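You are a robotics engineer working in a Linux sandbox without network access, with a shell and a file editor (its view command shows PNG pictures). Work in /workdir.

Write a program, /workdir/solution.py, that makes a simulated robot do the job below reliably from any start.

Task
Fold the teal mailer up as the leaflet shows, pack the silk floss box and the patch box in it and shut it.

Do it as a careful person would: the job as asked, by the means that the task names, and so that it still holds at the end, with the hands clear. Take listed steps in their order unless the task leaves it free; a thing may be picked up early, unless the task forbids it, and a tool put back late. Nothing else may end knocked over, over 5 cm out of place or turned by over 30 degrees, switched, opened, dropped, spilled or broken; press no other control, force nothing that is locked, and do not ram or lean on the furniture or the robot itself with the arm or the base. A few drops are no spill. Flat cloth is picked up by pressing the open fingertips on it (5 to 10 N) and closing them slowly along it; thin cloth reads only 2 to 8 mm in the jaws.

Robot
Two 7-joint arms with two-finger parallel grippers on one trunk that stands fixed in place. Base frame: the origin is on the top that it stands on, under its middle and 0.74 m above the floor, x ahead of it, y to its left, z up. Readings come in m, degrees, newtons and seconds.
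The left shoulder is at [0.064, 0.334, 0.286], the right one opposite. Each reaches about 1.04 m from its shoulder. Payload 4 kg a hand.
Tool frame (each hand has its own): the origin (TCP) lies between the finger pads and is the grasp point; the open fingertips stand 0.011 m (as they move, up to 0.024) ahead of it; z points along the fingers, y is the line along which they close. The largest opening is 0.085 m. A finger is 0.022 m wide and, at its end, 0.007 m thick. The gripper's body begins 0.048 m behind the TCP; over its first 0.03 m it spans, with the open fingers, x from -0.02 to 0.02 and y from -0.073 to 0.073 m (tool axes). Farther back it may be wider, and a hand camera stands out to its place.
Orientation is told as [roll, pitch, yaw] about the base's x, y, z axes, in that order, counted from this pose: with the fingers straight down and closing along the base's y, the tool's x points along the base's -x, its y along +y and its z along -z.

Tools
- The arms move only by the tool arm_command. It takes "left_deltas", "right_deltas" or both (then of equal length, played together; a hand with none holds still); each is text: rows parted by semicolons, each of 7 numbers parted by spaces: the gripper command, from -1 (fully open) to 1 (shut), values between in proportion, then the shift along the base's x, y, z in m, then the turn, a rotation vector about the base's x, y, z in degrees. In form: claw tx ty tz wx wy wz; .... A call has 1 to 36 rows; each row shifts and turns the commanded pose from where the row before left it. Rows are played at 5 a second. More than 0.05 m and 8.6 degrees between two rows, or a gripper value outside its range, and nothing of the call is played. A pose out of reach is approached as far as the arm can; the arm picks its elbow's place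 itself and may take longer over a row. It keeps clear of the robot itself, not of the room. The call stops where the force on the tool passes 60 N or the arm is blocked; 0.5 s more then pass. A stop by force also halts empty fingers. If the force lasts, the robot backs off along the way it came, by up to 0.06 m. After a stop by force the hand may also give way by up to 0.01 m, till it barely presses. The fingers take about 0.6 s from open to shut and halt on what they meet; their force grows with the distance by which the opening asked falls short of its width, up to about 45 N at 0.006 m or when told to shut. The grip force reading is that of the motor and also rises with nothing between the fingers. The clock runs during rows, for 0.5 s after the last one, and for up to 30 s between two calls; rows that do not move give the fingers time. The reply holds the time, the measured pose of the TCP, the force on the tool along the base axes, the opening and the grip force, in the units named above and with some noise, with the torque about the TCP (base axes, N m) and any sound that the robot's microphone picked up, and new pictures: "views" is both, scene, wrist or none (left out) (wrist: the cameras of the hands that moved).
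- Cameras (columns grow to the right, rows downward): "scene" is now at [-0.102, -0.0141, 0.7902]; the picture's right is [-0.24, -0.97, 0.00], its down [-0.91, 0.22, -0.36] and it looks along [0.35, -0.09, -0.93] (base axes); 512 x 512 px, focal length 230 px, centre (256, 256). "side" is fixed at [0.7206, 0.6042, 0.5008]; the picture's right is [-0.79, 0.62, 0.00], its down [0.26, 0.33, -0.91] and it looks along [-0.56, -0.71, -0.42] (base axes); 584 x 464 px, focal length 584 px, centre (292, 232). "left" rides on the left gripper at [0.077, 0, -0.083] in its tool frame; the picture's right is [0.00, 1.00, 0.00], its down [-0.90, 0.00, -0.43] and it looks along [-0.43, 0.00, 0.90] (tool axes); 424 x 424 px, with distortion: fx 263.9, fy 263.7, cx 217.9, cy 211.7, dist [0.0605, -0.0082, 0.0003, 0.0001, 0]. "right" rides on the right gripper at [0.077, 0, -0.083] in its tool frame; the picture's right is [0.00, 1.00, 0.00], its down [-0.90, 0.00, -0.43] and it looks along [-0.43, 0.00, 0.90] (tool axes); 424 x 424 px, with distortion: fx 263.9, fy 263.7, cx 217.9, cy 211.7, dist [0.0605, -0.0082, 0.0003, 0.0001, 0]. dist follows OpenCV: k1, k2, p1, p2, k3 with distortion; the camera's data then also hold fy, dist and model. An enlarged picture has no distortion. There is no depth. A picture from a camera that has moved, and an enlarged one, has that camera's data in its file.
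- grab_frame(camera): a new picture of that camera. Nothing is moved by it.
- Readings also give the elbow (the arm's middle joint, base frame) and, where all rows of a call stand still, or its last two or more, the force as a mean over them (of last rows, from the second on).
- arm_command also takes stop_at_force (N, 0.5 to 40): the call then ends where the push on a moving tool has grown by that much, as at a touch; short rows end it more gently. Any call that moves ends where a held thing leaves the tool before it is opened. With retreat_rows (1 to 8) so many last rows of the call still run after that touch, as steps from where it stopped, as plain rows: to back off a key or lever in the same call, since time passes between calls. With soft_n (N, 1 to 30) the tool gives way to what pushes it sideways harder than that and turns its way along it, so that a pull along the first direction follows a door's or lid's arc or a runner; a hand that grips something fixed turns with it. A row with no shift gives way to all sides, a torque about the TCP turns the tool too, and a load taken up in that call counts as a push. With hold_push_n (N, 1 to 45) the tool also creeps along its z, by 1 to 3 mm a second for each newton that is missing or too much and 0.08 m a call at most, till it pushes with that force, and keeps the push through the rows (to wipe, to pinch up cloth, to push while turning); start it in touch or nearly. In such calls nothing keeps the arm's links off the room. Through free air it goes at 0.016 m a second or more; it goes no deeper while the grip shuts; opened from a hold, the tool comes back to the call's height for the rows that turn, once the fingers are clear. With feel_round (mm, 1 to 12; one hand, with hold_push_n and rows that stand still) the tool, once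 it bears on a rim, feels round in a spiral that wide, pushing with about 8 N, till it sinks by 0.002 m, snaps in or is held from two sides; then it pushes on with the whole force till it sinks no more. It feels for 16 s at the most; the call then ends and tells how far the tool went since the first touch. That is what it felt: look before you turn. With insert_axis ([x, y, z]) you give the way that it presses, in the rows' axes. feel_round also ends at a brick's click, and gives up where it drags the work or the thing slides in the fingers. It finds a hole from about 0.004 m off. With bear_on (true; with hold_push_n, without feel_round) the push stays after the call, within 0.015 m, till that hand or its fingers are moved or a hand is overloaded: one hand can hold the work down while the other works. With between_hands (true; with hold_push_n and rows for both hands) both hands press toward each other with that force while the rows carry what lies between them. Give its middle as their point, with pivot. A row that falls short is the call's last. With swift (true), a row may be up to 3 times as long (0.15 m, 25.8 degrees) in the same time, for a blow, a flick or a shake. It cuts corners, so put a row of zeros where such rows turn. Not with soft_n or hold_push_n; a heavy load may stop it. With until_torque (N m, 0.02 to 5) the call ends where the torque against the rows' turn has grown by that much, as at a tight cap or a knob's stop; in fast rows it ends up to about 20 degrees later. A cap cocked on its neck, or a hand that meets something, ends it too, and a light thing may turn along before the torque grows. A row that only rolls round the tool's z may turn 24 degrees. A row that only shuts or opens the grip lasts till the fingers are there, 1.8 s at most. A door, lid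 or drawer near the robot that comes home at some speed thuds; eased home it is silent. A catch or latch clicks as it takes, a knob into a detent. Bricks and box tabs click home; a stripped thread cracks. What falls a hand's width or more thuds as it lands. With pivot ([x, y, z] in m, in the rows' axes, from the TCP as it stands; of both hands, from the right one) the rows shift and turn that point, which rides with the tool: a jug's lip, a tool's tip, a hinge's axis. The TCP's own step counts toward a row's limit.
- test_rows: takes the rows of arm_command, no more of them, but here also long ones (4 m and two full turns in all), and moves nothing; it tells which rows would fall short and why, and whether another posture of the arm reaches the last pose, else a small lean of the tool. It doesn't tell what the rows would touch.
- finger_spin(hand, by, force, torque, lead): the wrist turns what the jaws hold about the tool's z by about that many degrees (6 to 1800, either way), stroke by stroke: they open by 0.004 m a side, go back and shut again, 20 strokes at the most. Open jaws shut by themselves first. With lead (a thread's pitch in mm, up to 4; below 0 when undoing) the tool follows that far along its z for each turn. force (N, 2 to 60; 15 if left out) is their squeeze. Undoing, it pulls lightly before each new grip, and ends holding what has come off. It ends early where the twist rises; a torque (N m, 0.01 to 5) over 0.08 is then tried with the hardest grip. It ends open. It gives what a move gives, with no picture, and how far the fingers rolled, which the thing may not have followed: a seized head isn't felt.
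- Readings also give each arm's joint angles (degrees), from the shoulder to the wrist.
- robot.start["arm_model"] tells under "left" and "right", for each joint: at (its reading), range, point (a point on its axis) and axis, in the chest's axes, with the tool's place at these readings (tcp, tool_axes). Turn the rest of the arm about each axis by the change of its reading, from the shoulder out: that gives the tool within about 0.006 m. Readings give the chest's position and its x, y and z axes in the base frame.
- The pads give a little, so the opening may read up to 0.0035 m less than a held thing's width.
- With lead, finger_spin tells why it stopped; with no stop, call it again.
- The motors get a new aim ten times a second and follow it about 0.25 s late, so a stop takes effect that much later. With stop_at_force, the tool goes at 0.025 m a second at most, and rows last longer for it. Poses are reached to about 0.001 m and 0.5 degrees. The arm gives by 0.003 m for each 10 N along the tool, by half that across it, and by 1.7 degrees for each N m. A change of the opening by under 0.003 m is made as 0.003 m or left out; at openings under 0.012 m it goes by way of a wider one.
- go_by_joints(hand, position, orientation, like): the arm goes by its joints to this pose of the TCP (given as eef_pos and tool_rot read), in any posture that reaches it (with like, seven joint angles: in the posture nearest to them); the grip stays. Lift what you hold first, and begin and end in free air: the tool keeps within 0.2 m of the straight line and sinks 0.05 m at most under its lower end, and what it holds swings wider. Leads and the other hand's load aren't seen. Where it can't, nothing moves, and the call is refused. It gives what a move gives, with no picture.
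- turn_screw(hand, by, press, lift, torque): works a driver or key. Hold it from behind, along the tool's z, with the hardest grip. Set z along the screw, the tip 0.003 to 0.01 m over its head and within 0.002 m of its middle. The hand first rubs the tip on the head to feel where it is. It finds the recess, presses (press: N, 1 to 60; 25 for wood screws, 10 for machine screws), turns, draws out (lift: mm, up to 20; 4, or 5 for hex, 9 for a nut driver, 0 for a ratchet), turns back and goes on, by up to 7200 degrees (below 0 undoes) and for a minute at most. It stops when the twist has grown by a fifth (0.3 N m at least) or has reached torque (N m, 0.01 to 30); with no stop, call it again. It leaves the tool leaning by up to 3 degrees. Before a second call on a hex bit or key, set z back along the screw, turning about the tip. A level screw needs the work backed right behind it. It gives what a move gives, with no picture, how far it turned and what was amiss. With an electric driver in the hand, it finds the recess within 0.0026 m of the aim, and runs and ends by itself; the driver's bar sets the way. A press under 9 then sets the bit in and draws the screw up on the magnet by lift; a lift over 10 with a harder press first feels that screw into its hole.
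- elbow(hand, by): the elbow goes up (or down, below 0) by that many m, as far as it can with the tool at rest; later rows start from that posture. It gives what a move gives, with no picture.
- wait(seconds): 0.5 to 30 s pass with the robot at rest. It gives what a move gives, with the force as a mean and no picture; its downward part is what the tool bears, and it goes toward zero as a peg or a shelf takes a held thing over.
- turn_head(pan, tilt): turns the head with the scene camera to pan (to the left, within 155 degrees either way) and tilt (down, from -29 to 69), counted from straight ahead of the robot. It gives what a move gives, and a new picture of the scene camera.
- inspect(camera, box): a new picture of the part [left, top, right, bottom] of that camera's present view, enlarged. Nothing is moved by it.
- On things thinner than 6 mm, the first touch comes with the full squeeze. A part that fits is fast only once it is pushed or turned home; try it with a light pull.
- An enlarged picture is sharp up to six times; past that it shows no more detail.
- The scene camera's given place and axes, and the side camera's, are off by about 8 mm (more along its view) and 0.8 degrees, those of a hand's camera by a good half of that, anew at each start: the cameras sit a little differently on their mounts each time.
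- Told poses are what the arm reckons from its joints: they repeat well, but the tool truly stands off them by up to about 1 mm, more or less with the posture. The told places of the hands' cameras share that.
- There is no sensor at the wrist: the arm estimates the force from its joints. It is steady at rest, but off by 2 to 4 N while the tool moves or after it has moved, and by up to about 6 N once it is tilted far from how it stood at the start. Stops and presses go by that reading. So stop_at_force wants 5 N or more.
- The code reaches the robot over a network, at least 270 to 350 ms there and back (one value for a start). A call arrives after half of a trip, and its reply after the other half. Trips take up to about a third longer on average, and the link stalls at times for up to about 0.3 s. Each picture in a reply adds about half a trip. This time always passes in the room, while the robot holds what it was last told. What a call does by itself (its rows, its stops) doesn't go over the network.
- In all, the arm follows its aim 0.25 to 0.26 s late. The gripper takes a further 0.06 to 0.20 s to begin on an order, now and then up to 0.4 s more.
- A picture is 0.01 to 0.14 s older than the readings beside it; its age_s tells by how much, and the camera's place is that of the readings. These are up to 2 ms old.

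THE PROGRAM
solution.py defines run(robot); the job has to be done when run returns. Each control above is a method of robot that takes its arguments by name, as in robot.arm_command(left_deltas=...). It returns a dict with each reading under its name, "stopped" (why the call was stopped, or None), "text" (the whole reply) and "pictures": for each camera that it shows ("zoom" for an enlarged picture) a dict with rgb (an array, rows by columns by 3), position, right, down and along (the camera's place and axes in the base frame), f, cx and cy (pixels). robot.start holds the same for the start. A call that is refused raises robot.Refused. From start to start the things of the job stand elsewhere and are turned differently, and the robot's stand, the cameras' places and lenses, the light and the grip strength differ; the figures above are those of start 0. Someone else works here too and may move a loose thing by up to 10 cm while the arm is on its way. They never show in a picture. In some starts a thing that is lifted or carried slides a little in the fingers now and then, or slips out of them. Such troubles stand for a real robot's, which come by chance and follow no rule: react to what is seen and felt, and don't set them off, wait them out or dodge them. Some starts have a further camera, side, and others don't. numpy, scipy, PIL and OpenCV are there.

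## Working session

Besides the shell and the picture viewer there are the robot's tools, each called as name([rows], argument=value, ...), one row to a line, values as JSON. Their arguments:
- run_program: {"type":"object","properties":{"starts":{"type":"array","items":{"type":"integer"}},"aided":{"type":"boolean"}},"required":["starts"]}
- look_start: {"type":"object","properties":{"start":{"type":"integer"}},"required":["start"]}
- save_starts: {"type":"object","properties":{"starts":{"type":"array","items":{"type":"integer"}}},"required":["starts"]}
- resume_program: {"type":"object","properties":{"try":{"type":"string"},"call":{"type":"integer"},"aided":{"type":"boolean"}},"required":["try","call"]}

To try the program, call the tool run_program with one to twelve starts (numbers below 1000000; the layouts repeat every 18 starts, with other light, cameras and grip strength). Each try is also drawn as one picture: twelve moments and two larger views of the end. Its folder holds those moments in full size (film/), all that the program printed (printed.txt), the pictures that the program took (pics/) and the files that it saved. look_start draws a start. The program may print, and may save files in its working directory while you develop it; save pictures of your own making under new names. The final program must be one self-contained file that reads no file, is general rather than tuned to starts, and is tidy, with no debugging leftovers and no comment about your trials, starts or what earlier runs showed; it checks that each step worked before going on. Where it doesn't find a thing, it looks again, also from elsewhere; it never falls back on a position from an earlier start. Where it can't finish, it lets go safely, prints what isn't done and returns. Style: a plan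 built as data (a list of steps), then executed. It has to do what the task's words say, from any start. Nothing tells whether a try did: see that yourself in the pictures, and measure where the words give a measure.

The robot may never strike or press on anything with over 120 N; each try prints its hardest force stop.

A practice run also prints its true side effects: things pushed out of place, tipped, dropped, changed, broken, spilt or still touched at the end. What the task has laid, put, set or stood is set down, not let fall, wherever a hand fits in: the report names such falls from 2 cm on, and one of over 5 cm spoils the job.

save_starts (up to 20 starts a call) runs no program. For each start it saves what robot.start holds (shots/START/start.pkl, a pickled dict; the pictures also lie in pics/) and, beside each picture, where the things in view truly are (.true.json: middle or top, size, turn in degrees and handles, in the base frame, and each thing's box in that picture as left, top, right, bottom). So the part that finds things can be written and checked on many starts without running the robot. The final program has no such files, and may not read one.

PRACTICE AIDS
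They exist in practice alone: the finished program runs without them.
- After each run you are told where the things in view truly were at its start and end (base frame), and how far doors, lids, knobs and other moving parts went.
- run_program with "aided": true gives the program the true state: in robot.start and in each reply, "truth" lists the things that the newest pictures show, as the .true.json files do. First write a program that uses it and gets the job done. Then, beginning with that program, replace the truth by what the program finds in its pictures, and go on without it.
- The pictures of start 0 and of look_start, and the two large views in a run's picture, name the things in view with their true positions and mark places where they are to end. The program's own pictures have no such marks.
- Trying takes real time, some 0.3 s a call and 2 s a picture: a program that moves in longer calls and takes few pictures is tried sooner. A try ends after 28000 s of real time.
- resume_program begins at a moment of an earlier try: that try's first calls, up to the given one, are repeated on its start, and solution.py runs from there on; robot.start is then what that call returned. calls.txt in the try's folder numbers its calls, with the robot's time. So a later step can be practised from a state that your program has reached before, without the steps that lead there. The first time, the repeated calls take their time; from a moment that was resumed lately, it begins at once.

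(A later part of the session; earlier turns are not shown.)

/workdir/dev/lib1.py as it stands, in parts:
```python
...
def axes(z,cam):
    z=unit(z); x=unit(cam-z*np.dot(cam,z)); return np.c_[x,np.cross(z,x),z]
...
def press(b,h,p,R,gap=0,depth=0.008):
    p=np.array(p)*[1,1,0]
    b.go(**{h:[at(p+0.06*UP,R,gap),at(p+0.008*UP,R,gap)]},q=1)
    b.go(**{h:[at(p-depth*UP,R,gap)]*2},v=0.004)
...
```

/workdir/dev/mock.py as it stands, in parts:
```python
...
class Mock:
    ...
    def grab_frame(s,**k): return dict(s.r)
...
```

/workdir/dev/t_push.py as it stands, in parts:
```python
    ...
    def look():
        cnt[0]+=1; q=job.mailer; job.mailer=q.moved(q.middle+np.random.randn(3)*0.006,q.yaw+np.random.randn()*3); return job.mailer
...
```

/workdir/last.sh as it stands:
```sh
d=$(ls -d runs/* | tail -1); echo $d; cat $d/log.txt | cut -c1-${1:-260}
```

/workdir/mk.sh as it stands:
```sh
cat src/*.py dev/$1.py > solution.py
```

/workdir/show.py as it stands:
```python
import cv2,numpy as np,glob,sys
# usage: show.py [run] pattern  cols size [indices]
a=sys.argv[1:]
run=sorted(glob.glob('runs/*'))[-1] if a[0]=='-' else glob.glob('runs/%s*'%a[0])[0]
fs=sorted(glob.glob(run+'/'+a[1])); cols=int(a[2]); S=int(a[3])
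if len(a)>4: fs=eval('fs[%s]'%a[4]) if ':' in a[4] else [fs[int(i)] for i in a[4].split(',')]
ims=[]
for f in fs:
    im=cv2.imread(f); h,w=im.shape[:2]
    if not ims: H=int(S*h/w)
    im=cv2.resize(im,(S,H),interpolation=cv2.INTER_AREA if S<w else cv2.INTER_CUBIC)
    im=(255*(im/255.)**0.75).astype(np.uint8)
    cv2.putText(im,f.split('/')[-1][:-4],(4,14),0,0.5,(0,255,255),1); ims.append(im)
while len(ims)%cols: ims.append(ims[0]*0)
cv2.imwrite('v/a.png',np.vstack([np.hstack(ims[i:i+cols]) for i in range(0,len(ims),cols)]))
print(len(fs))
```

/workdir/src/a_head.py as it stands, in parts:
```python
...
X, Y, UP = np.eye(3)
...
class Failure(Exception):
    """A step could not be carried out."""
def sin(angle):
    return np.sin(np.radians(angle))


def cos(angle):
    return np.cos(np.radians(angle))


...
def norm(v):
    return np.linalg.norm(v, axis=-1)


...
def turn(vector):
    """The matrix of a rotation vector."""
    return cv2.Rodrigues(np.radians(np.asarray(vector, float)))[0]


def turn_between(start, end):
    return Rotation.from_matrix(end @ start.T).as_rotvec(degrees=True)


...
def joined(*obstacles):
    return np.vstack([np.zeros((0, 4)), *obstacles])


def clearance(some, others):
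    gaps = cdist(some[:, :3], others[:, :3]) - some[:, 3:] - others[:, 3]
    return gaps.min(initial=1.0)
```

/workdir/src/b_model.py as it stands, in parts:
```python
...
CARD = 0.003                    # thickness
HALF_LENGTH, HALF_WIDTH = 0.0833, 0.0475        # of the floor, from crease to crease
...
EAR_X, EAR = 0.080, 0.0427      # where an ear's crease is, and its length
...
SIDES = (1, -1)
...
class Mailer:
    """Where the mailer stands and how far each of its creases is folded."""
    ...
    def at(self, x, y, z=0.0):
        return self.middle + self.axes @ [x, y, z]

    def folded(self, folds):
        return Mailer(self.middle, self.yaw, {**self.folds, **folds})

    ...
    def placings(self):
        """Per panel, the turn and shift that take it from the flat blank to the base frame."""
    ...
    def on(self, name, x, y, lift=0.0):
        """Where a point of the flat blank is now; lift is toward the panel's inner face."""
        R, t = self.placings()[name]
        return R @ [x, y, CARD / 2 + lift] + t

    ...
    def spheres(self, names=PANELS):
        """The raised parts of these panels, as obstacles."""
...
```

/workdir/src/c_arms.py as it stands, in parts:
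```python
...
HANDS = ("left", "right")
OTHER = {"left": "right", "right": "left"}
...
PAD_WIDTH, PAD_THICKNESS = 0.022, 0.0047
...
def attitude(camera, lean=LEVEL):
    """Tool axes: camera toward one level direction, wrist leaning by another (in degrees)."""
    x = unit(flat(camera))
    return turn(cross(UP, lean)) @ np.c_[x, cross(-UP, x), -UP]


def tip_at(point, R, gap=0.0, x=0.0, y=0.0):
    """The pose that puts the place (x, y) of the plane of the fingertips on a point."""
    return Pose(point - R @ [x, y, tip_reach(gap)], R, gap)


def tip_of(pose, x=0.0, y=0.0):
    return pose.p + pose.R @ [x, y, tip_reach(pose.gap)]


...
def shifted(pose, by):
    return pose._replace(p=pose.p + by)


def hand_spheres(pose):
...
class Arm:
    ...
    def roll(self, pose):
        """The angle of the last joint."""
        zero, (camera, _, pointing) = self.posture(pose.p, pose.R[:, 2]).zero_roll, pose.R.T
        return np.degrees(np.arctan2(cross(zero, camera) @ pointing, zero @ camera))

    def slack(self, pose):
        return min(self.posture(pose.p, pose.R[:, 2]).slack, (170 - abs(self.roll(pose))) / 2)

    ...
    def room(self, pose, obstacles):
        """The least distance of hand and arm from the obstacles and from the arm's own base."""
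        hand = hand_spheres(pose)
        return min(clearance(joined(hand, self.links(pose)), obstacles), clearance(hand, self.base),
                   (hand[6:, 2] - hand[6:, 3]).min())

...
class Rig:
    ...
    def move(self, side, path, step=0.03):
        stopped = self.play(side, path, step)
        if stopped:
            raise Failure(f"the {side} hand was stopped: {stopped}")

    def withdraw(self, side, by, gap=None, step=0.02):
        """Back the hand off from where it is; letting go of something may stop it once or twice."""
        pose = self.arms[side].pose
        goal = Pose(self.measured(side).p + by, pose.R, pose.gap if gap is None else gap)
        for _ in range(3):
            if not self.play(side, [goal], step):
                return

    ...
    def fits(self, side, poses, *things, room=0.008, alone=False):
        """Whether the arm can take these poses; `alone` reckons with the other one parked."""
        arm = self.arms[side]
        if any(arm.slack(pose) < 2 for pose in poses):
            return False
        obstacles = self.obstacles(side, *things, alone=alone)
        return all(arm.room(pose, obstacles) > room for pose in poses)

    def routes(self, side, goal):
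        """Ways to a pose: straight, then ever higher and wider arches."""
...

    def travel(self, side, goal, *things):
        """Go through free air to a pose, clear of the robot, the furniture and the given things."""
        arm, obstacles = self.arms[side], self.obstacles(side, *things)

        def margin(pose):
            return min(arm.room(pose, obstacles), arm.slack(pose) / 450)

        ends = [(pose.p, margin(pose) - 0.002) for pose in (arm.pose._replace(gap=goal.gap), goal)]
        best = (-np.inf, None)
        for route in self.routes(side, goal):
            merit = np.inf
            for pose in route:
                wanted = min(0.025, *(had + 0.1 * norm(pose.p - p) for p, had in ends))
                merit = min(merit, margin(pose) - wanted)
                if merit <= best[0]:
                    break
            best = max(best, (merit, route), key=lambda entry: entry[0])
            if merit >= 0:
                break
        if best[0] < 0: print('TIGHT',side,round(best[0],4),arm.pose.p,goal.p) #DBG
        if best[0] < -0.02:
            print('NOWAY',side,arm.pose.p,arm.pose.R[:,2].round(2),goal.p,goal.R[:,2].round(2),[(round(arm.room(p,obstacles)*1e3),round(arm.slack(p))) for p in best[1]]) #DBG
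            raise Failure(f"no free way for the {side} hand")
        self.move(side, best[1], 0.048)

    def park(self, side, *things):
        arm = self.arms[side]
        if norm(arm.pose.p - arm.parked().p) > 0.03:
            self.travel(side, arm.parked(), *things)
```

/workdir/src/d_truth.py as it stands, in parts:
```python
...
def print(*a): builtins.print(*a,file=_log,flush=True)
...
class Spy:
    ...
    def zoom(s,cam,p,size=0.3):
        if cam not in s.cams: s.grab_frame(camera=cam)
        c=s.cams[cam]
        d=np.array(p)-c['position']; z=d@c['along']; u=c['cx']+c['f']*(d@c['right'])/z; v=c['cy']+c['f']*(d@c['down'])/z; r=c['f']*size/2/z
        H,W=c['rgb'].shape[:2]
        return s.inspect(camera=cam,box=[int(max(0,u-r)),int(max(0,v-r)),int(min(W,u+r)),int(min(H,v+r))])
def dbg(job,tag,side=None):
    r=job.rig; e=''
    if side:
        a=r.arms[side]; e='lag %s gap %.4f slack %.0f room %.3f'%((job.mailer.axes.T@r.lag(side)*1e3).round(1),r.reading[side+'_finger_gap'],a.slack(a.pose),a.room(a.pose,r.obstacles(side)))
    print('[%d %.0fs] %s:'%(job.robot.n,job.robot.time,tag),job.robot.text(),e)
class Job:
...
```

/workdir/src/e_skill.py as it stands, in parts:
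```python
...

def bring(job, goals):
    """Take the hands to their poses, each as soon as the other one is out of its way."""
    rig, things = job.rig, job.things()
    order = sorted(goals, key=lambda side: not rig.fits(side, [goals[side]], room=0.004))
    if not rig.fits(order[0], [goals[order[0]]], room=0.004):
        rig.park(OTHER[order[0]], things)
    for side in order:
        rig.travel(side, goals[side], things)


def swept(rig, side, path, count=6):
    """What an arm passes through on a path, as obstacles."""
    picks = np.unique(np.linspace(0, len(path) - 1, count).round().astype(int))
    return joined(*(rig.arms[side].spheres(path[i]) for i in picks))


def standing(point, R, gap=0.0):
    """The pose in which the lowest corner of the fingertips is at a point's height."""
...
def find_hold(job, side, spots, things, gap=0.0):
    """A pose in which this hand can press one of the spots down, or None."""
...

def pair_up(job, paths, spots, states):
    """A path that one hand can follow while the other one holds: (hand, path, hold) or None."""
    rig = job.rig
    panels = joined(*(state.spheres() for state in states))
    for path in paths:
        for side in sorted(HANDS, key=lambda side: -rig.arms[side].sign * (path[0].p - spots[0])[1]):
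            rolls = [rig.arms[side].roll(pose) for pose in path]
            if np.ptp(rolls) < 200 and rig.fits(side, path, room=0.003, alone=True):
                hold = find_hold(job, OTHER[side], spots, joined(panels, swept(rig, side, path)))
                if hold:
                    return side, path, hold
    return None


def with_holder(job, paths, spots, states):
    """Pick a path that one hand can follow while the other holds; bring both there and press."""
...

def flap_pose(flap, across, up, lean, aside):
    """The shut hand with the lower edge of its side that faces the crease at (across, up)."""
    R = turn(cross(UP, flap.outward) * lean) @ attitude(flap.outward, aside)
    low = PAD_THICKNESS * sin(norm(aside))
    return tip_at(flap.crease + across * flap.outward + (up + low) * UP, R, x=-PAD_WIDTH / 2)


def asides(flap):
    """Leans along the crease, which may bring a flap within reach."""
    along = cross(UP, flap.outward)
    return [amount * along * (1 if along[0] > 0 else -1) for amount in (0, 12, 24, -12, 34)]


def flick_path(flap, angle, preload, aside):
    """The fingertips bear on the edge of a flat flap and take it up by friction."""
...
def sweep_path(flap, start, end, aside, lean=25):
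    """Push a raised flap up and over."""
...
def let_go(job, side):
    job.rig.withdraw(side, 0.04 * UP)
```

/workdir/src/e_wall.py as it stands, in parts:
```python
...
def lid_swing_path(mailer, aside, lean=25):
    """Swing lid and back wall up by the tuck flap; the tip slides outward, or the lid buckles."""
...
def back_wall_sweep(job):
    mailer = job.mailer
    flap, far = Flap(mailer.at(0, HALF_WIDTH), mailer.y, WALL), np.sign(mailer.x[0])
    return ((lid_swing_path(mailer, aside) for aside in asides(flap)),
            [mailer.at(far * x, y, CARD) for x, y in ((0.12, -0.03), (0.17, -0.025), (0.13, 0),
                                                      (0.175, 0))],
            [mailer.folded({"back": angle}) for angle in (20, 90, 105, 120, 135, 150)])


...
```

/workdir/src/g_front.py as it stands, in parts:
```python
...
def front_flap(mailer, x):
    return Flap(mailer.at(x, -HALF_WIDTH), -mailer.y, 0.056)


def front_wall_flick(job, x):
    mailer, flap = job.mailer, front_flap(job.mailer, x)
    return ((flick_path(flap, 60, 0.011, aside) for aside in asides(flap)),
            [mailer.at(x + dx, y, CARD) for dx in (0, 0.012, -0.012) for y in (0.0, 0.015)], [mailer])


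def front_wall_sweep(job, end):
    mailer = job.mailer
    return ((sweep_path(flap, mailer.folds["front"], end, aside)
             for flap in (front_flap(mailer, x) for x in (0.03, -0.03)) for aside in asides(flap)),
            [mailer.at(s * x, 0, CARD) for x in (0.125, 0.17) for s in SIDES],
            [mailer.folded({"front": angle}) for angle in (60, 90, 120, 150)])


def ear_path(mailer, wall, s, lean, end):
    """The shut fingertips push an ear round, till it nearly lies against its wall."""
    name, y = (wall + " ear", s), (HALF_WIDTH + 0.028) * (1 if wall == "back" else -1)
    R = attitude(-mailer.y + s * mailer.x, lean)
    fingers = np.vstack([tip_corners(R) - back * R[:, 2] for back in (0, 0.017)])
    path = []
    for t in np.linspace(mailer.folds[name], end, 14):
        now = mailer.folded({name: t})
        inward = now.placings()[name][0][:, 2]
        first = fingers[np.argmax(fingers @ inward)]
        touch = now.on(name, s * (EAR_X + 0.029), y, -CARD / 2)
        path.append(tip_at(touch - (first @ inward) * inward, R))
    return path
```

```bash
cd /workdir && sh last.sh 400; python3 show.py - 'pics/*zoom.png' 3 400
```

```text
runs/031_start9
[1 88s] start: back=76 tuck=28 | [0.125, 0.167, 0.002] -149  
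draw right 0.019
TIGHT right -0.0078 [0.1858 0.0662 0.0511] [0.1544 0.118  0.2383]
[9 112s] drawn: back=76 tuck=28 | [0.19, 0.031, 0.002] 120  
hold left [ 0.042  -0.      0.0051] [-0.   -0.17 -0.98] [-0.5  0.9 -0.2] [-0.1   0.18 -0.98]
TIGHT right -0.011 [0.141  0.0002 0.2379] [0.169  0.0716 0.0589]
[15 127s] edge err -0.0039: back=74 tuck=28? | [0.184, 0.029, 0.002] 118  lag [-2.6 -6.   0.8] gap 0.0000 slack 21 room 0.010
[16 131s] flicked: front=51 back=73 tuck=28? | [0.178, 0.027, 0.002] 117  lag [-1.4 -4.8  2.1] gap 0.0000 slack 27 room 0.007
[18 133s] rest: front=22 back=73 tuck=28 | [0.179, 0.027, 0.002] 116  
hold left [-0.17    0.      0.0051] [-0.17  0.   -0.98] [ 0.9  0.4 -0.2] [-0.38 -0.19 -0.91]
TIGHT right -0.03 [0.166  0.0731 0.0672] [ 0.2577 -0.1258  0.0589]
NOWAY right [0.166  0.0731 0.0672] [-0.   -0.17 -0.98] [ 0.2577 -0.1258  0.0589] [-0.17  0.   -0.98] [(15, 33), (-5, 28), (-3, 24), (10, 21), (49, 19), (63, 16)]
2
```

View /workdir/runs/031_start9/film.png

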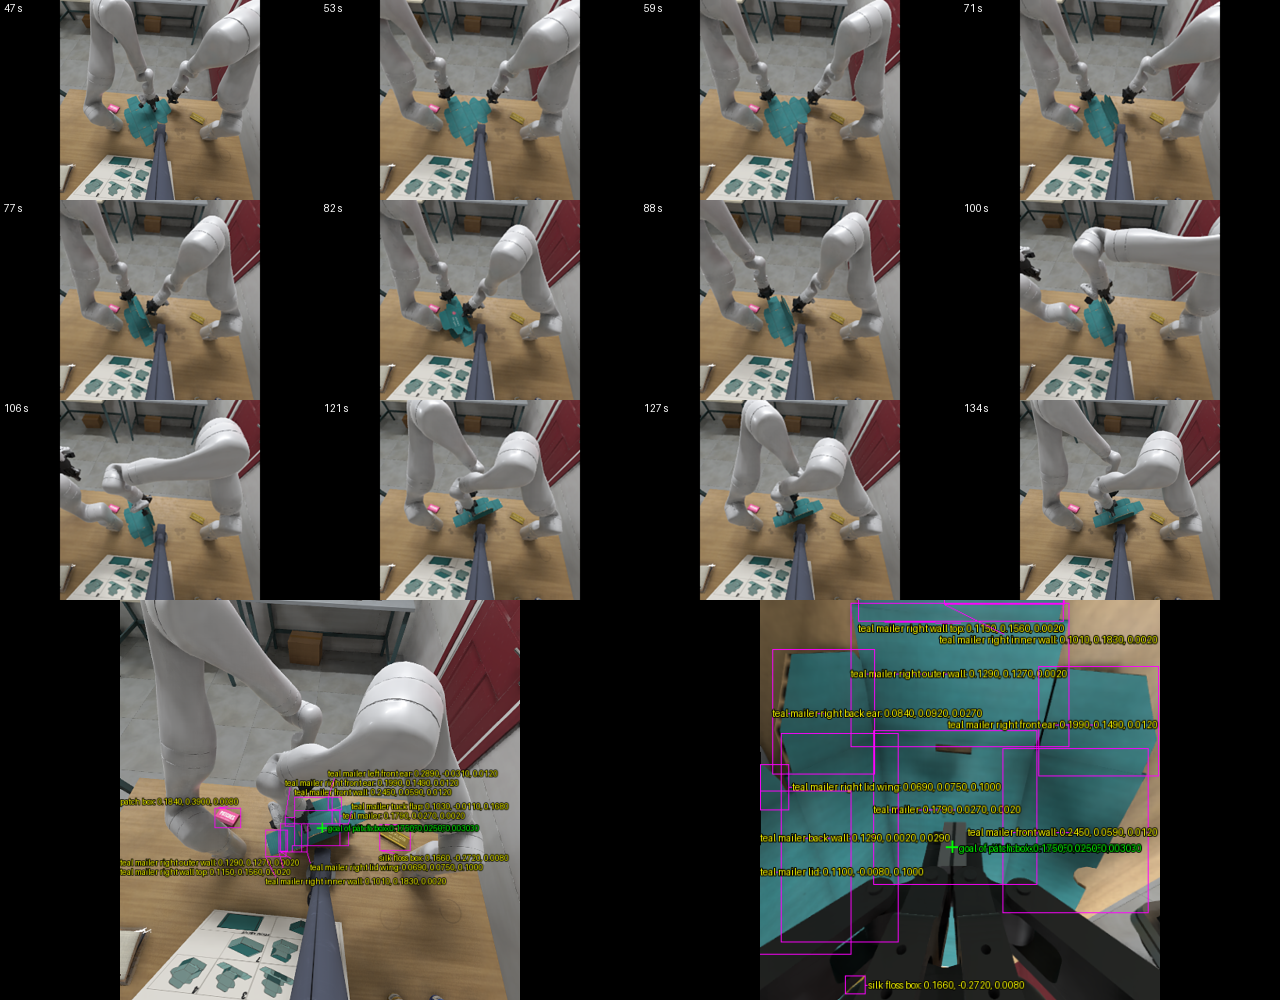

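```bash
cd /workdir && python3 - <<'EOF'
import re
s=open('src/c_arms.py').read()
a=s.index('    def travel(self, side, goal, *things):'); b=s.index('    def park(self')
s=s[:a]+'''    def find_route(self, side, goal, *things):
        """The roomiest way to a pose, clear of the robot, the furniture and the things, or None."""
        arm, obstacles = self.arms[side], self.obstacles(side, *things)

        def margin(pose):
            return min(arm.room(pose, obstacles), arm.slack(pose) / 450)

        ends = [(pose.p, margin(pose) - 0.002) for pose in (arm.pose._replace(gap=goal.gap), goal)]
        best = (-0.016, None)
        for route in self.routes(side, goal):
            merit = np.inf
            for pose in route:
                wanted = min(0.02, *(had + 0.1 * norm(pose.p - p) for p, had in ends))
                merit = min(merit, margin(pose) - wanted)
                if merit <= best[0]:
                    break
            best = max(best, (merit, route), key=lambda entry: entry[0])
            if merit >= 0:
                break
        if best[0] < 0: print('TIGHT',side,round(best[0],4),arm.pose.p,goal.p) #DBG
        return best[1]

    def travel(self, side, goal, *things):
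        route = self.find_route(side, goal, *things)
        if not route:
            raise Failure(f"no free way for the {side} hand")
        self.move(side, route, 0.048)

'''+s[b:]
open('src/c_arms.py','w').write(s)
s=open('src/e_skill.py').read()
a=s.index('def bring('); b=s.index('def swept(')
s=s[:a]+'''def bring(job, goals):
    """Take the hands to their poses, parking one of them where it is in the other's way."""
    rig, things = job.rig, job.things()
    for side in goals:
        route = rig.fits(side, [goals[side]], room=0.002) and rig.find_route(side, goals[side], things)
        if route:
            rig.move(side, route, 0.048)
            break
    else:
        side = next(iter(goals))
        rig.park(OTHER[side], things)
        rig.travel(side, goals[side], things)
    if OTHER[side] in goals:
        rig.travel(OTHER[side], goals[OTHER[side]], things)


'''+s[b:]
open('src/e_skill.py','w').write(s)
EOF
cat > dev/e10.py <<'EOF'
def run(robot):
    job=Job(robot); rig=job.rig; job.table_edge=0.28
    job.robot.grab_frame(camera='side'); m=job.look(); dbg(job,'start')
    for h in HANDS: rig.arms[h].pose=rig.arms[h].pose._replace(gap=0)
    side,path=with_holder(job,*front_wall_sweep(job,170)); n=len(path)
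    rig.move(side,path[1:n-6],0.015); dbg(job,'sweep',side)
    for k in range(n-6,n,2):
        rig.move(side,path[k:k+2],0.008); dbg(job,'sweep',side)
    job.robot.zoom('side',m.at(0,0,0.05),0.5)
    rig.move(side,path[-2:8:-1],0.02); rig.withdraw(side,-0.02*m.y+0.05*UP); let_go(job,OTHER[side]); dbg(job,'rest')
    job.robot.zoom('side',m.at(0,0,0.05),0.5)
EOF
sh mk.sh e10; tail -5 runs/031_start9/calls.txt | cut -c1-150
```

```text
54 125.1 s arm_command
55 127.3 s arm_command
56 130.7 s arm_command
57 131.9 s arm_command
58 133.4 s arm_command
```

resume_program(try="031_start9", call=58, aided=true)

```text
start 9: the program ran to its end; ended at 158 s after 14 calls; force stops 0; side effects: none; picture: runs/032_start9/film.png
truly, at the start (base frame, m): teal mailer middle [0.107, 0.148, 0.002], turned -175.0 degrees; silk floss box middle [0.166, -0.272, 0.008], turned -117.0 degrees; teal mailer inside top [0.107, 0.144, 0.003], turned -175.0 degrees; patch box middle [0.184, 0.39, 0.008], turned -107.0 degrees; teal mailer left inner wall middle [0.281, 0.162, 0.002], turned to -0.0 degrees (shut 90.0, open 0.0); teal mailer left wall top middle [0.25, 0.159, 0.002], turned to -0.0 degrees (shut 90.0, open 0.0); teal mailer left back ear middle [0.213, 0.082, 0.002], turned to 0.0 degrees (shut 90.0, open 0.0); teal mailer left outer wall middle [0.219, 0.157, 0.002], turned to -0.0 degrees (shut 90.0, open 0.0); teal mailer left lid wing middle [0.211, 0.006, 0.002], turned to 0.0 degrees (shut 90.0, open 0.0); teal mailer left front ear middle [0.201, 0.23, 0.002], turned to -0.0 degrees (shut 90.0, open 0.0); teal mailer back wall middle [0.113, 0.072, 0.002], turned to -0.0 degrees (shut 90.0, open 0.0)
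truly, at the end (base frame, m): teal mailer middle [0.144, 0.0, 0.002], turned 130.0 degrees; silk floss box middle [0.166, -0.272, 0.008], turned -117.0 degrees; teal mailer inside top [0.141, -0.003, 0.003], turned 130.0 degrees; patch box middle [0.184, 0.39, 0.008], turned -107.0 degrees; teal mailer left inner wall middle [0.256, -0.134, 0.003], turned to 1.0 degrees (shut 90.0, open 0.0); teal mailer left wall top middle [0.236, -0.111, 0.002], turned to 1.0 degrees (shut 90.0, open 0.0); teal mailer left outer wall middle [0.216, -0.086, 0.002], turned to 0.2 degrees (shut 90.0, open 0.0); teal mailer left back ear middle [0.167, -0.112, 0.028], turned to -1.2 degrees (shut 90.0, open 0.0); teal mailer left front ear middle [0.263, -0.032, 0.015], turned to 0.5 degrees (shut 90.0, open 0.0); teal mailer left lid wing middle [0.148, -0.118, 0.101], turned to 0.3 degrees (shut 90.0, open 0.0); teal mailer front wall middle [0.199, 0.046, 0.015], turned to 29.5 degrees (shut 90.0, open 0.0); teal mailer right front ear middle [0.134, 0.122, 0.015], turned to 0.3 degrees (shut 90.0, open 0.0); teal mailer back wall middle [0.102, -0.035, 0.029], turned to 75.6 degrees (shut 90.0, open 0.0); teal mailer lid middle [0.088, -0.047, 0.101], turned to 0.8 degrees (shut 90.0, open 0.0); teal mailer right outer wall middle [0.072, 0.086, 0.002], turned to 0.1 degrees (shut 90.0, open 0.0); teal mailer tuck flap middle [0.085, -0.05, 0.17], turned to 27.9 degrees (shut 90.0, open 0.0)
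truly, parts that move: teal mailer left inner wall turns from 90 (shut) to 0 (open) degrees: -0 at the start, -0 to 3.2 on the way, 1 at the end; teal mailer left wall top turns from 90 (shut) to 0 (open) degrees: -0 at the start, -0.6 to 2.8 on the way, 1 at the end; teal mailer left back ear turns from 90 (shut) to 0 (open) degrees: 0 at the start, -1.2 to 0 on the way, -1.2 at the end; teal mailer left outer wall turns from 90 (shut) to 0 (open) degrees: -0 at the start, -0 to 2.9 on the way, 0.2 at the end; teal mailer left lid wing turns from 90 (shut) to 0 (open) degrees: 0 at the start, 0 to 0.3 on the way, 0.3 at the end; teal mailer left front ear turns from 90 (shut) to 0 (open) degrees: -0 at the start, -0 to 0.6 on the way, 0.5 at the end; teal mailer back wall turns from 90 (shut) to 0 (open) degrees: -0 at the start, -0 to 84.4 on the way, 75.6 at the end; teal mailer lid turns from 90 (shut) to 0 (open) degrees: 1.1 at the start, 0.8 to 1.2 on the way, 0.8 at the end
```

```bash
cd /workdir && sh last.sh 300; python3 show.py - 'pics/*zoom.png' 2 512
```

```text
runs/032_start9
[1 133s] start: front=22 back=73 tuck=28 | [0.179, 0.027, 0.002] 116  
hold left [-0.17    0.      0.0051] [-0.17  0.   -0.98] [ 0.9  0.4 -0.2] [-0.38 -0.19 -0.91]
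TIGHT right -0.016 [0.1662 0.0731 0.0672] [ 0.2577 -0.1258  0.0589]
[6 147s] sweep: front=50 back=73 tuck=28? o-=3 t-=2 | [0.144, 0.001, 0.014] 130 6 lag [ 0.1 -0.8  0.3] gap 0.0000 slack 17 room 0.079
[7 149s] sweep: front=53 back=74 tuck=28? be+=3 o-=3 | [0.142, -0.001, 0.012] 132 5 lag [-0.2 -1.3  0.5] gap 0.0000 slack 16 room 0.072
[8 150s] sweep: front=56 back=78 tuck=28? be+=4 o-=3 | [0.141, -0.002, 0.01] 132 5 lag [ 0.2 -1.2  0.8] gap 0.0000 slack 15 room 0.063
[9 151s] sweep: front=58 back=84 tuck=28? be+=4 o-=2 | [0.14, -0.003, 0.005] 132 2 lag [ 1.3 -0.4  1.7] gap 0.0000 slack 15 room 0.057
[13 158s] rest: front=30 back=76 tuck=28 be+=4? | [0.144, 0.0, 0.002] 130  
2
```

View /workdir/v/a.png

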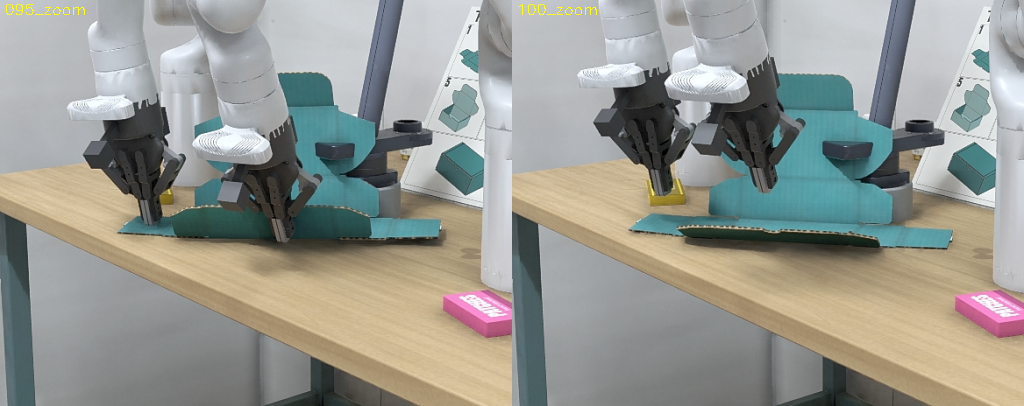

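```bash
cd /workdir && python3 - <<'EOF'
s=open('src/e_skill.py').read()
a=s.index('def pair_up('); b=s.index('def flap_pose(')
s=s[:a]+'''def pair_up(job, options, states):
    """Of the options (path, spots), the first in which one hand can follow the path while the
    other one holds a spot down: (hand, path, hold), or None."""
    rig = job.rig
    panels = joined(*(state.spheres() for state in states))
    for path, spots in options:
        for side in sorted(HANDS, key=lambda side: -rig.arms[side].sign * (path[0].p - spots[0])[1]):
            rolls = [rig.arms[side].roll(pose) for pose in path]
            if np.ptp(rolls) < 200 and rig.fits(side, path, room=0.003, alone=True):
                hold = find_hold(job, OTHER[side], spots, joined(panels, swept(rig, side, path)))
                if hold:
                    return side, path, hold
    return None


def with_holder(job, options, states):
    """Pick a path that one hand can follow while the other holds; bring both there and press."""
    rig = job.rig
    found = pair_up(job, options, states)
    if not found:
        raise Failure("the hands cannot both reach the mailer")
    side, path, hold = found
    print('hold',OTHER[side],job.mailer.axes.T@(tip_of(hold)-job.mailer.middle),hold.R[:,2].round(2),hold.R[:,0].round(1),'work',job.mailer.axes.T@(tip_of(path[0])-job.mailer.middle),path[0].R[:,2].round(2)) #DBG
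    bring(job, {OTHER[side]: shifted(hold, 0.03 * UP), side: path[0]})
    rig.move(OTHER[side], [shifted(hold, 0.006 * UP)])
    rig.move(OTHER[side], [shifted(hold, -0.01 * UP)] * 2, 0.005)
    return side, path


'''+s[b:]
open('src/e_skill.py','w').write(s)
s=open('src/e_wall.py').read()
s=s.replace('''    return ((flick_path(flap, 60, 0.011, aside) for aside in asides(flap)),
            [mailer.at(0, y, CARD) for y in (0.15, 0.12, 0.17)], [mailer])''','''    spots = [mailer.at(0, y, CARD) for y in (0.15, 0.12, 0.17)]
    return ((flick_path(flap, 60, 0.011, aside), spots) for aside in asides(flap)), [mailer]''')
s=s.replace('''    return ((lid_swing_path(mailer, aside) for aside in asides(flap)),
            [mailer.at(far * x, y, CARD) for x, y in ((0.12, -0.03), (0.17, -0.025), (0.13, 0),
                                                      (0.175, 0))],
''','''    spots = [mailer.at(far * x, y, CARD)
             for x, y in ((0.12, -0.03), (0.17, -0.025), (0.13, 0), (0.175, 0))]
    return (((lid_swing_path(mailer, aside), spots) for aside in asides(flap)),
''')
open('src/e_wall.py','w').write(s)
s=open('src/g_front.py').read()
a=s.index('def front_wall_flick('); b=s.index('def ear_path(')
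s=s[:a]+'''def front_wall_flick(job, x):
    mailer, flap = job.mailer, front_flap(job.mailer, x)
    spots = [mailer.at(x + dx, y, CARD) for dx in (0, 0.012, -0.012) for y in (0.0, 0.015)]
    return ((flick_path(flap, 60, 0.011, aside), spots) for aside in asides(flap)), [mailer]


def front_wall_sweep(job, end):
    mailer = job.mailer
    return (((sweep_path(flap, mailer.folds["front"], end, aside, 30),
              [mailer.at(s * (0.035 + apart), y, CARD) for y in (0.018, 0.026)])
             for apart in (0.03, 0.05, 0.07, 0.09) for s in SIDES
             for flap in [front_flap(mailer, s * 0.035)] for aside in asides(flap)[:3]),
            [mailer.folded({"front": angle}) for angle in (60, 90, 120, 150)])


'''+s[b:]
open('src/g_front.py','w').write(s)
EOF
cat > dev/t_front.py <<'EOF'
import sys,time,os,glob; sys.path.insert(0,'/workdir/dev'); os.chdir('/tmp')
from mock import *
for f in sorted(glob.glob('/workdir/src/*.py')): exec(open(f).read())
m=Mock(9); job=Job(m); job.table_edge=0.28
for h in HANDS: job.rig.arms[h].pose=job.rig.arms[h].pose._replace(gap=0)
for mid,yaw in (((0.179,0.027,0),116),((0.19,0.03,0),120),((0.19,0,0),90),((0.17,0,0),90)):
    job.mailer=Mailer(mid,yaw,{'back':76,'tuck':28,'front':22}); t=time.time()
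    r=pair_up(job,*front_wall_sweep(job,170))
    if r:
        side,path,hold=r
        builtins.print(mid,yaw,'hold',OTHER[side],job.mailer.axes.T@(tip_of(hold)-job.mailer.middle),hold.R[:,2].round(2),hold.R[:,0].round(1),'work',job.mailer.axes.T@(tip_of(path[0])-job.mailer.middle),path[0].R[:,2].round(2),time.time()-t)
    else: builtins.print(mid,yaw,None,time.time()-t)
EOF
python3 dev/t_front.py
```

```text
(0.179, 0.027, 0) 116 hold right [-0.085   0.026   0.0078] [-0.42  0.39 -0.82] [ 0.9  0.5 -0.2] work [-0.035 -0.123  0.046] [-0.45 -0.22 -0.87] 10.021379709243774
(0.19, 0.03, 0) 120 hold right [-0.065  0.026  0.006] [-0.31  0.48 -0.82] [-0.9 -0.5  0. ] work [-0.035 -0.123  0.046] [-0.43 -0.25 -0.87] 3.4732260704040527
(0.19, 0, 0) 90 hold right [0.085  0.026  0.0087] [-0.31 -0.48 -0.82] [-0.9  0.1  0.3] work [ 0.035 -0.123  0.047] [-0.49 -0.21 -0.85] 8.49177885055542
(0.17, 0, 0) 90 hold right [-0.085   0.026   0.0049] [-0.17  0.   -0.98] [ 1.   0.  -0.2] work [-0.035  -0.123   0.0479] [-0.46 -0.41 -0.79] 12.103837013244629
```

```bash
cd /workdir && sh mk.sh e10
```

```text
(no output)
```

resume_program(try="031_start9", call=58, aided=true)

```text
start 9: the program ran to its end; ended at 166 s after 14 calls; force stops 0; side effects: none; picture: runs/033_start9/film.png
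truly, at the start (base frame, m): teal mailer middle [0.107, 0.148, 0.002], turned -175.0 degrees; silk floss box middle [0.166, -0.272, 0.008], turned -117.0 degrees; teal mailer inside top [0.107, 0.144, 0.003], turned -175.0 degrees; patch box middle [0.184, 0.39, 0.008], turned -107.0 degrees; teal mailer left inner wall middle [0.281, 0.162, 0.002], turned to -0.0 degrees (shut 90.0, open 0.0); teal mailer left wall top middle [0.25, 0.159, 0.002], turned to -0.0 degrees (shut 90.0, open 0.0); teal mailer left back ear middle [0.213, 0.082, 0.002], turned to 0.0 degrees (shut 90.0, open 0.0); teal mailer left outer wall middle [0.219, 0.157, 0.002], turned to -0.0 degrees (shut 90.0, open 0.0); teal mailer left lid wing middle [0.211, 0.006, 0.002], turned to 0.0 degrees (shut 90.0, open 0.0); teal mailer left front ear middle [0.201, 0.23, 0.002], turned to -0.0 degrees (shut 90.0, open 0.0); teal mailer back wall middle [0.113, 0.072, 0.002], turned to -0.0 degrees (shut 90.0, open 0.0)
truly, at the end (base frame, m): teal mailer middle [0.179, 0.027, 0.002], turned 116.0 degrees; silk floss box middle [0.166, -0.272, 0.008], turned -117.0 degrees; teal mailer inside top [0.175, 0.025, 0.003], turned 116.0 degrees; patch box middle [0.184, 0.39, 0.008], turned -107.0 degrees; teal mailer right back ear middle [0.084, 0.093, 0.027], turned to -0.9 degrees (shut 90.0, open 0.0); teal mailer right lid wing middle [0.069, 0.076, 0.1], turned to 0.4 degrees (shut 90.0, open 0.0); teal mailer right outer wall middle [0.129, 0.127, 0.002], turned to 0.0 degrees (shut 90.0, open 0.0); teal mailer right front ear middle [0.185, 0.141, 0.027], turned to -13.8 degrees (shut 90.0, open 0.0); teal mailer right wall top middle [0.116, 0.156, 0.002], turned to 0.0 degrees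 (shut 90.0, open 0.0); teal mailer front wall middle [0.225, 0.049, 0.029], turned to 81.5 degrees (shut 90.0, open 0.0); teal mailer back wall middle [0.128, 0.002, 0.029], turned to 72.9 degrees (shut 90.0, open 0.0); teal mailer lid middle [0.109, -0.007, 0.1], turned to 0.9 degrees (shut 90.0, open 0.0); teal mailer right inner wall middle [0.102, 0.184, 0.002], turned to 0.0 degrees (shut 90.0, open 0.0); teal mailer tuck flap middle [0.102, -0.01, 0.168], turned to 27.9 degrees (shut 90.0, open 0.0); teal mailer left front ear middle [0.273, -0.038, 0.027], turned to -13.8 degrees (shut 90.0, open 0.0); teal mailer left back ear middle [0.173, -0.088, 0.027], turned to -0.9 degrees (shut 90.0, open 0.0)
truly, parts that move: teal mailer left inner wall turns from 90 (shut) to 0 (open) degrees: -0 at the start, -0 to -0 on the way, -0 at the end; teal mailer left wall top turns from 90 (shut) to 0 (open) degrees: -0 at the start, -0 to -0 on the way, -0 at the end; teal mailer left back ear turns from 90 (shut) to 0 (open) degrees: 0 at the start, -0.9 to 0 on the way, -0.9 at the end; teal mailer left outer wall turns from 90 (shut) to 0 (open) degrees: -0 at the start, -0 to 0.1 on the way, 0 at the end; teal mailer left lid wing turns from 90 (shut) to 0 (open) degrees: 0 at the start, 0 to 0 on the way, 0 at the end; teal mailer left front ear turns from 90 (shut) to 0 (open) degrees: -0 at the start, -30.5 to 0.6 on the way, -13.8 at the end; teal mailer back wall turns from 90 (shut) to 0 (open) degrees: -0 at the start, -0 to 72.9 on the way, 72.9 at the end; teal mailer front wall turns from 90 (shut) to 0 (open) degrees: 21.6 at the start, 21.6 to 147.9 on the way, 81.5 at the end
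```

```bash
cd /workdir && sh last.sh 300; python3 show.py - 'pics/*zoom.png' 2 512
```

```text
runs/033_start9
[1 133s] start: front=22 back=73 tuck=28 | [0.179, 0.027, 0.002] 116  
hold right [0.085 0.018 0.003] [ 0.  0. -1.] [0.9 0.4 0. ] work [ 0.035  -0.1231  0.0479] [-0.59  0.17 -0.79]
[6 155s] sweep: front=121 back=73 tuck=28? | [0.179, 0.027, 0.002] 116  lag [-0.5 -0.8  0.6] gap 0.0000 slack 40 room 0.012
[7 156s] sweep: front=134 back=73 tuck=28? | [0.179, 0.027, 0.002] 116  lag [-0.8 -1.   1.3] gap 0.0000 slack 39 room 0.006
[8 158s] sweep: front=142 back=73 tuck=28? fe+=-13 fe-=-13 | [0.179, 0.027, 0.002] 116  lag [-0.6 -2.5  4.7] gap 0.0000 slack 39 room 0.004
[9 159s] sweep: front=147 back=73 tuck=28? fe+=-28 fe-=-28 | [0.179, 0.027, 0.002] 116  lag [-0.9 -3.7  6.6] gap 0.0000 slack 39 room 0.003
[13 165s] rest: front=82 back=73 tuck=28 fe+=-14 fe-=-14 | [0.179, 0.027, 0.002] 116  
2
```

View /workdir/v/a.png

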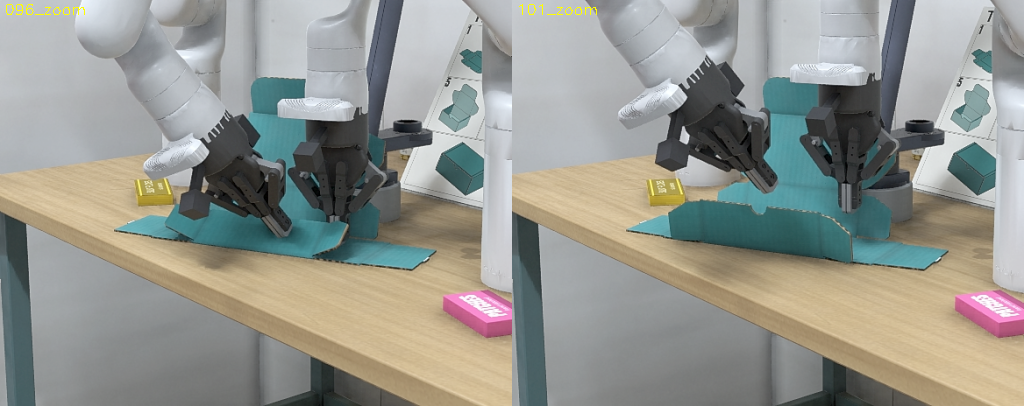

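```bash
cd /workdir && python3 - <<'EOF'
s=open('src/g_front.py').read()
a=s.index('def ear_path(')
s=s[:a]+'''def finger_points(R, gap=0.0):
    """Points along the outer edges of the fingers, from the point between their tips."""
    return np.array([R @ [i * PAD_WIDTH / 2, j * (gap / 2 + np.interp(
        back, (0, 0.017, 0.03, 0.05), (PAD_THICKNESS, 0.007, 0.014, 0.031))), -back]
        for i in SIDES for j in SIDES for back in np.arange(0, 0.05, 0.004)])


def ear_path(mailer, name, R, end):
    """The shut fingertips push an ear round, till it nearly lies against its wall."""
    wall_side, s = 1 if name[0] == "back ear" else -1, name[1]
    fingers = finger_points(R) + 0.014 * R[:, 2]
    path = []
    for t in np.linspace(mailer.folds[name], end, 14):
        now = mailer.folded({name: t})
        _, upward, inward = now.placings()[name][0].T
        lead = (fingers[fingers @ upward * wall_side < 0.013] @ inward).max()
        touch = now.on(name, s * (EAR_X + 0.03), wall_side * (HALF_WIDTH + 0.032), -CARD / 2)
        path.append(tip_at(touch - lead * inward + 0.014 * R[:, 2], R))
    behind = shifted(path[0], 0.012 * wall_side * mailer.y)
    return [shifted(behind, 0.03 * s * mailer.x + 0.05 * UP),
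            shifted(behind, 0.03 * s * mailer.x), behind] + path


def ear_fold(job, name, end):
    mailer, s = job.mailer, name[1]
    above = mailer.spheres(["lid", "tuck", ("wing", s)])
    spots = [mailer.at(-s * x, y, CARD) for x in (0.045, 0.06) for y in (0, -0.015)]

    def options():
        for amount, slant, camera in itertools.product((0, 15, 25, 35), (0, 30, 60, 90), (0, 90, 45)):
            lean = amount * (s * cos(slant) * mailer.x - sin(slant) * mailer.y)
            R = attitude(s * cos(camera) * mailer.x - sin(camera) * mailer.y, lean)
            path = ear_path(mailer, name, R, end)
            if all(clearance(hand_spheres(pose), above) > 0 for pose in path[:-3]):
                print('ear',amount,slant,camera) #DBG
                yield path, spots

    return options(), [mailer]


'''
open('src/g_front.py','w').write(s)
EOF
cat > dev/e11.py <<'EOF'
def run(robot):
    job=Job(robot); rig=job.rig; job.table_edge=0.28
    job.robot.grab_frame(camera='side'); m=job.look(); dbg(job,'start')
    for h in HANDS: rig.arms[h].pose=rig.arms[h].pose._replace(gap=0)
    s=-1
    for name in (('back ear',s),('front ear',s)):
        side,path=with_holder(job,*ear_fold(job,name,170)); n=len(path)
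        rig.move(side,path[1:10],0.015); job.robot.zoom('side',m.at(s*0.08,0,0.05),0.3); dbg(job,'sweep',side)
        rig.move(side,path[10:],0.008); job.robot.zoom('side',m.at(s*0.08,0,0.05),0.3); dbg(job,'sweep',side)
        rig.move(side,path[-2:9:-1],0.015); rig.withdraw(side,0.01*s*m.x+0.06*UP); job.robot.zoom('side',m.at(s*0.08,0,0.05),0.3); m=job.look(); dbg(job,'rest')
        let_go(job,OTHER[side])
EOF
sh mk.sh e11; tail -1 runs/033_start9/calls.txt
cat > dev/t_ear.py <<'EOF'
import sys,time,os,glob; sys.path.insert(0,'/workdir/dev'); os.chdir('/tmp')
from mock import *
for f in sorted(glob.glob('/workdir/src/*.py')): exec(open(f).read())
print=builtins.print
m=Mock(9); job=Job(m); job.table_edge=0.28
for h in HANDS: job.rig.arms[h].pose=job.rig.arms[h].pose._replace(gap=0)
for mid,yaw,s in (((0.179,0.027,0),116,-1),((0.19,0,0),90,-1)):
  for w in('back ear','front ear'):
    job.mailer=Mailer(mid,yaw,{'back':73,'tuck':28,'front':82}); t=time.time()
    r=pair_up(job,*ear_fold(job,(w,s),170))
    if r:
        side,path,hold=r
        builtins.print(mid,yaw,'hold',OTHER[side],job.mailer.axes.T@(tip_of(hold)-job.mailer.middle),hold.R[:,2].round(2),hold.R[:,0].round(1),'work',job.mailer.axes.T@(tip_of(path[0])-job.mailer.middle),path[0].R[:,2].round(2),time.time()-t)
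    else: builtins.print(mid,yaw,None,time.time()-t)
EOF
python3 dev/t_ear.py
```

```text
72 165.6 s inspect
ear 35 0 45
(0.179, 0.027, 0) 116 None 0.8491928577423096
ear 0 0 0
(0.179, 0.027, 0) 116 hold left [ 0.06   -0.015   0.0064] [-0.27 -0.14 -0.95] [-0.9 -0.4  0.3] work [-0.14   -0.08    0.0669] [ 0.  0. -1.] 0.41093969345092773
ear 35 0 45
(0.19, 0, 0) 90 None 0.3318450450897217
ear 0 0 0
(0.19, 0, 0) 90 hold left [0.06   0.     0.0067] [-0.27 -0.14 -0.95] [ 1.  -0.  -0.3] work [-0.14   -0.08    0.0669] [ 0.  0. -1.] 0.15642476081848145
```

```bash
cd /workdir && python3 - <<'EOF'
s=open('src/g_front.py').read()
a=s.index('def ear_path(')
s=s[:a]+'''def ear_path(mailer, name, first, last, end):
    """The shut fingertips push an ear round, till it nearly lies against its wall.

    On the way the hand's attitude goes from `first` to `last`."""
    wall_side, s = 1 if name[0] == "back ear" else -1, name[1]
    path = []
    for t in np.linspace(mailer.folds[name], end, 14):
        R = turn(turn_between(first, last) * np.clip(t / 110, 0, 1)) @ first
        fingers = finger_points(R) + 0.014 * R[:, 2]
        now = mailer.folded({name: t})
        _, upward, inward = now.placings()[name][0].T
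        lead = (fingers[fingers @ upward * wall_side < 0.013] @ inward).max()
        touch = now.on(name, s * (EAR_X + 0.03), wall_side * (HALF_WIDTH + 0.03), -CARD / 2)
        path.append(tip_at(touch - lead * inward + 0.014 * R[:, 2], R))
    behind = shifted(path[0], 0.008 * wall_side * mailer.y)
    return [shifted(behind, 0.03 * s * mailer.x + 0.05 * UP),
            shifted(behind, 0.03 * s * mailer.x), behind] + path


def ear_fold(job, name, end):
    mailer, s = job.mailer, name[1]
    spots = [mailer.at(-s * x, y, CARD) for x in (0.045, 0.06) for y in (0, -0.015)]

    def toward(slant):
        return s * cos(slant) * mailer.x - sin(slant) * mailer.y

    if name[0] == "front ear":
        turns = [[attitude(toward(camera), amount * toward(60))] * 2
                 for amount in (0, 12) for camera in (0, 90)]
    else:
        turns = [(attitude(toward(camera), 35 * toward(slant)), attitude(toward(80), 25 * toward(70)))
                 for slant in (30, 45, 60) for camera in (20, 45)]
    return ((ear_path(mailer, name, first, last, end), spots) for first, last in turns), [mailer]


'''
open('src/g_front.py','w').write(s)
EOF
cat > dev/t_ear.py <<'EOF'
import sys,time,os,glob; sys.path.insert(0,'/workdir/dev'); os.chdir('/tmp')
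from mock import *
for f in sorted(glob.glob('/workdir/src/*.py')): exec(open(f).read())
print=builtins.print
m=Mock(9); job=Job(m); job.table_edge=0.28
for h in HANDS: job.rig.arms[h].pose=job.rig.arms[h].pose._replace(gap=0)
for mid,yaw,s,b in (((0.179,0.027,0),116,-1,73),((0.19,0.03,0),120,-1,84)):
    mailer=job.mailer=Mailer(mid,yaw,{'back':b,'tuck':28,'front':82}); t=time.time()
    above = mailer.spheres(["lid", "tuck", ("wing", s)])
    def toward(slant): return s * cos(slant) * mailer.x - sin(slant) * mailer.y
    for am,sl,cam in itertools.product((35,45),(15,30,45,60),(0,30)):
        p=ear_path(mailer,('back ear',s),attitude(toward(cam),am*toward(sl)),attitude(toward(80),25*toward(70)),170)
        a=job.rig.arms['right']
        print(b,am,sl,cam,[round(1e3*clearance(hand_spheres(q),above)) for q in p[::2]],round(min(a.slack(q) for q in p)),round(min(a.room(q,job.rig.obstacles('right',alone=True)) for q in p),3))
EOF
python3 dev/t_ear.py
```

```text
73 35 15 0 [21, 2, 9, 23, 28, 31, 31, 30, 21] -6 0.033
73 35 15 30 [15, 4, 8, 21, 30, 31, 31, 30, 21] -6 0.033
73 35 30 0 [19, -3, 7, 23, 29, 32, 31, 30, 21] 1 0.035
73 35 30 30 [13, -3, 6, 22, 31, 32, 31, 30, 21] 1 0.029
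73 35 45 0 [15, -11, 2, 22, 29, 32, 31, 30, 21] 7 0.042
73 35 45 30 [9, -11, 2, 22, 32, 32, 31, 30, 21] 7 0.03
73 35 60 0 [11, -18, -2, 21, 29, 32, 31, 30, 21] 13 0.039
73 35 60 30 [4, -18, -2, 21, 32, 33, 31, 30, 21] 13 0.035
73 45 15 0 [23, 16, 21, 28, 31, 32, 31, 30, 21] -2 0.011
73 45 15 30 [21, 17, 19, 25, 31, 31, 31, 30, 21] -3 0.01
73 45 30 0 [23, 9, 18, 27, 32, 32, 31, 30, 21] 6 0.015
73 45 30 30 [17, 9, 17, 26, 32, 32, 31, 30, 21] 6 0.007
73 45 45 0 [19, 1, 14, 29, 32, 33, 31, 30, 21] 13 0.023
73 45 45 30 [12, 2, 14, 26, 33, 33, 31, 30, 21] 13 0.009
73 45 60 0 [14, -4, 10, 26, 31, 33, 31, 30, 21] 20 0.025
73 45 60 30 [7, -4, 10, 25, 33, 33, 31, 30, 21] 20 0.014
84 35 15 0 [23, 6, 6, 16, 21, 27, 29, 23, 14] 2 0.042
84 35 15 30 [16, 5, 5, 13, 23, 27, 29, 23, 14] 2 0.042
84 35 30 0 [21, -2, 3, 16, 22, 27, 29, 23, 14] 8 0.046
84 35 30 30 [14, -2, 2, 15, 25, 28, 29, 23, 14] 9 0.04
84 35 45 0 [17, -11, -3, 15, 22, 27, 29, 23, 14] 14 0.051
84 35 45 30 [13, -11, -3, 15, 25, 28, 29, 23, 14] 14 0.04
84 35 60 0 [14, -23, -8, 12, 22, 27, 29, 23, 14] 19 0.049
84 35 60 30 [8, -23, -10, 12, 25, 28, 29, 23, 14] 19 0.045
84 45 15 0 [28, 18, 18, 24, 25, 28, 29, 23, 14] 5 0.02
84 45 15 30 [22, 14, 14, 20, 27, 28, 29, 23, 14] 6 0.02
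84 45 30 0 [24, 8, 13, 24, 26, 28, 29, 23, 14] 13 0.025
84 45 30 30 [21, 10, 13, 21, 27, 29, 29, 23, 14] 12 0.017
84 45 45 0 [21, -2, 8, 23, 26, 28, 29, 23, 14] 20 0.033
84 45 45 30 [15, -2, 6, 20, 28, 29, 29, 23, 14] 20 0.019
84 45 60 0 [15, -14, -1, 20, 25, 28, 29, 23, 14] 26 0.035
84 45 60 30 [9, -14, -1, 19, 28, 29, 29, 23, 14] 26 0.024
```

```bash
cd /workdir && python3 - <<'EOF'
s=open('src/g_front.py').read()
s=s.replace('''[(attitude(toward(camera), 35 * toward(slant)), attitude(toward(80), 25 * toward(70)))
                 for slant in (30, 45, 60) for camera in (20, 45)]''','''[(attitude(toward(10), 45 * toward(slant)), attitude(toward(80), 22 * toward(70)))
                 for slant in (30, 42, 54)]''')
open('src/g_front.py','w').write(s)
EOF
sh mk.sh e11
```

```text
(no output)
```

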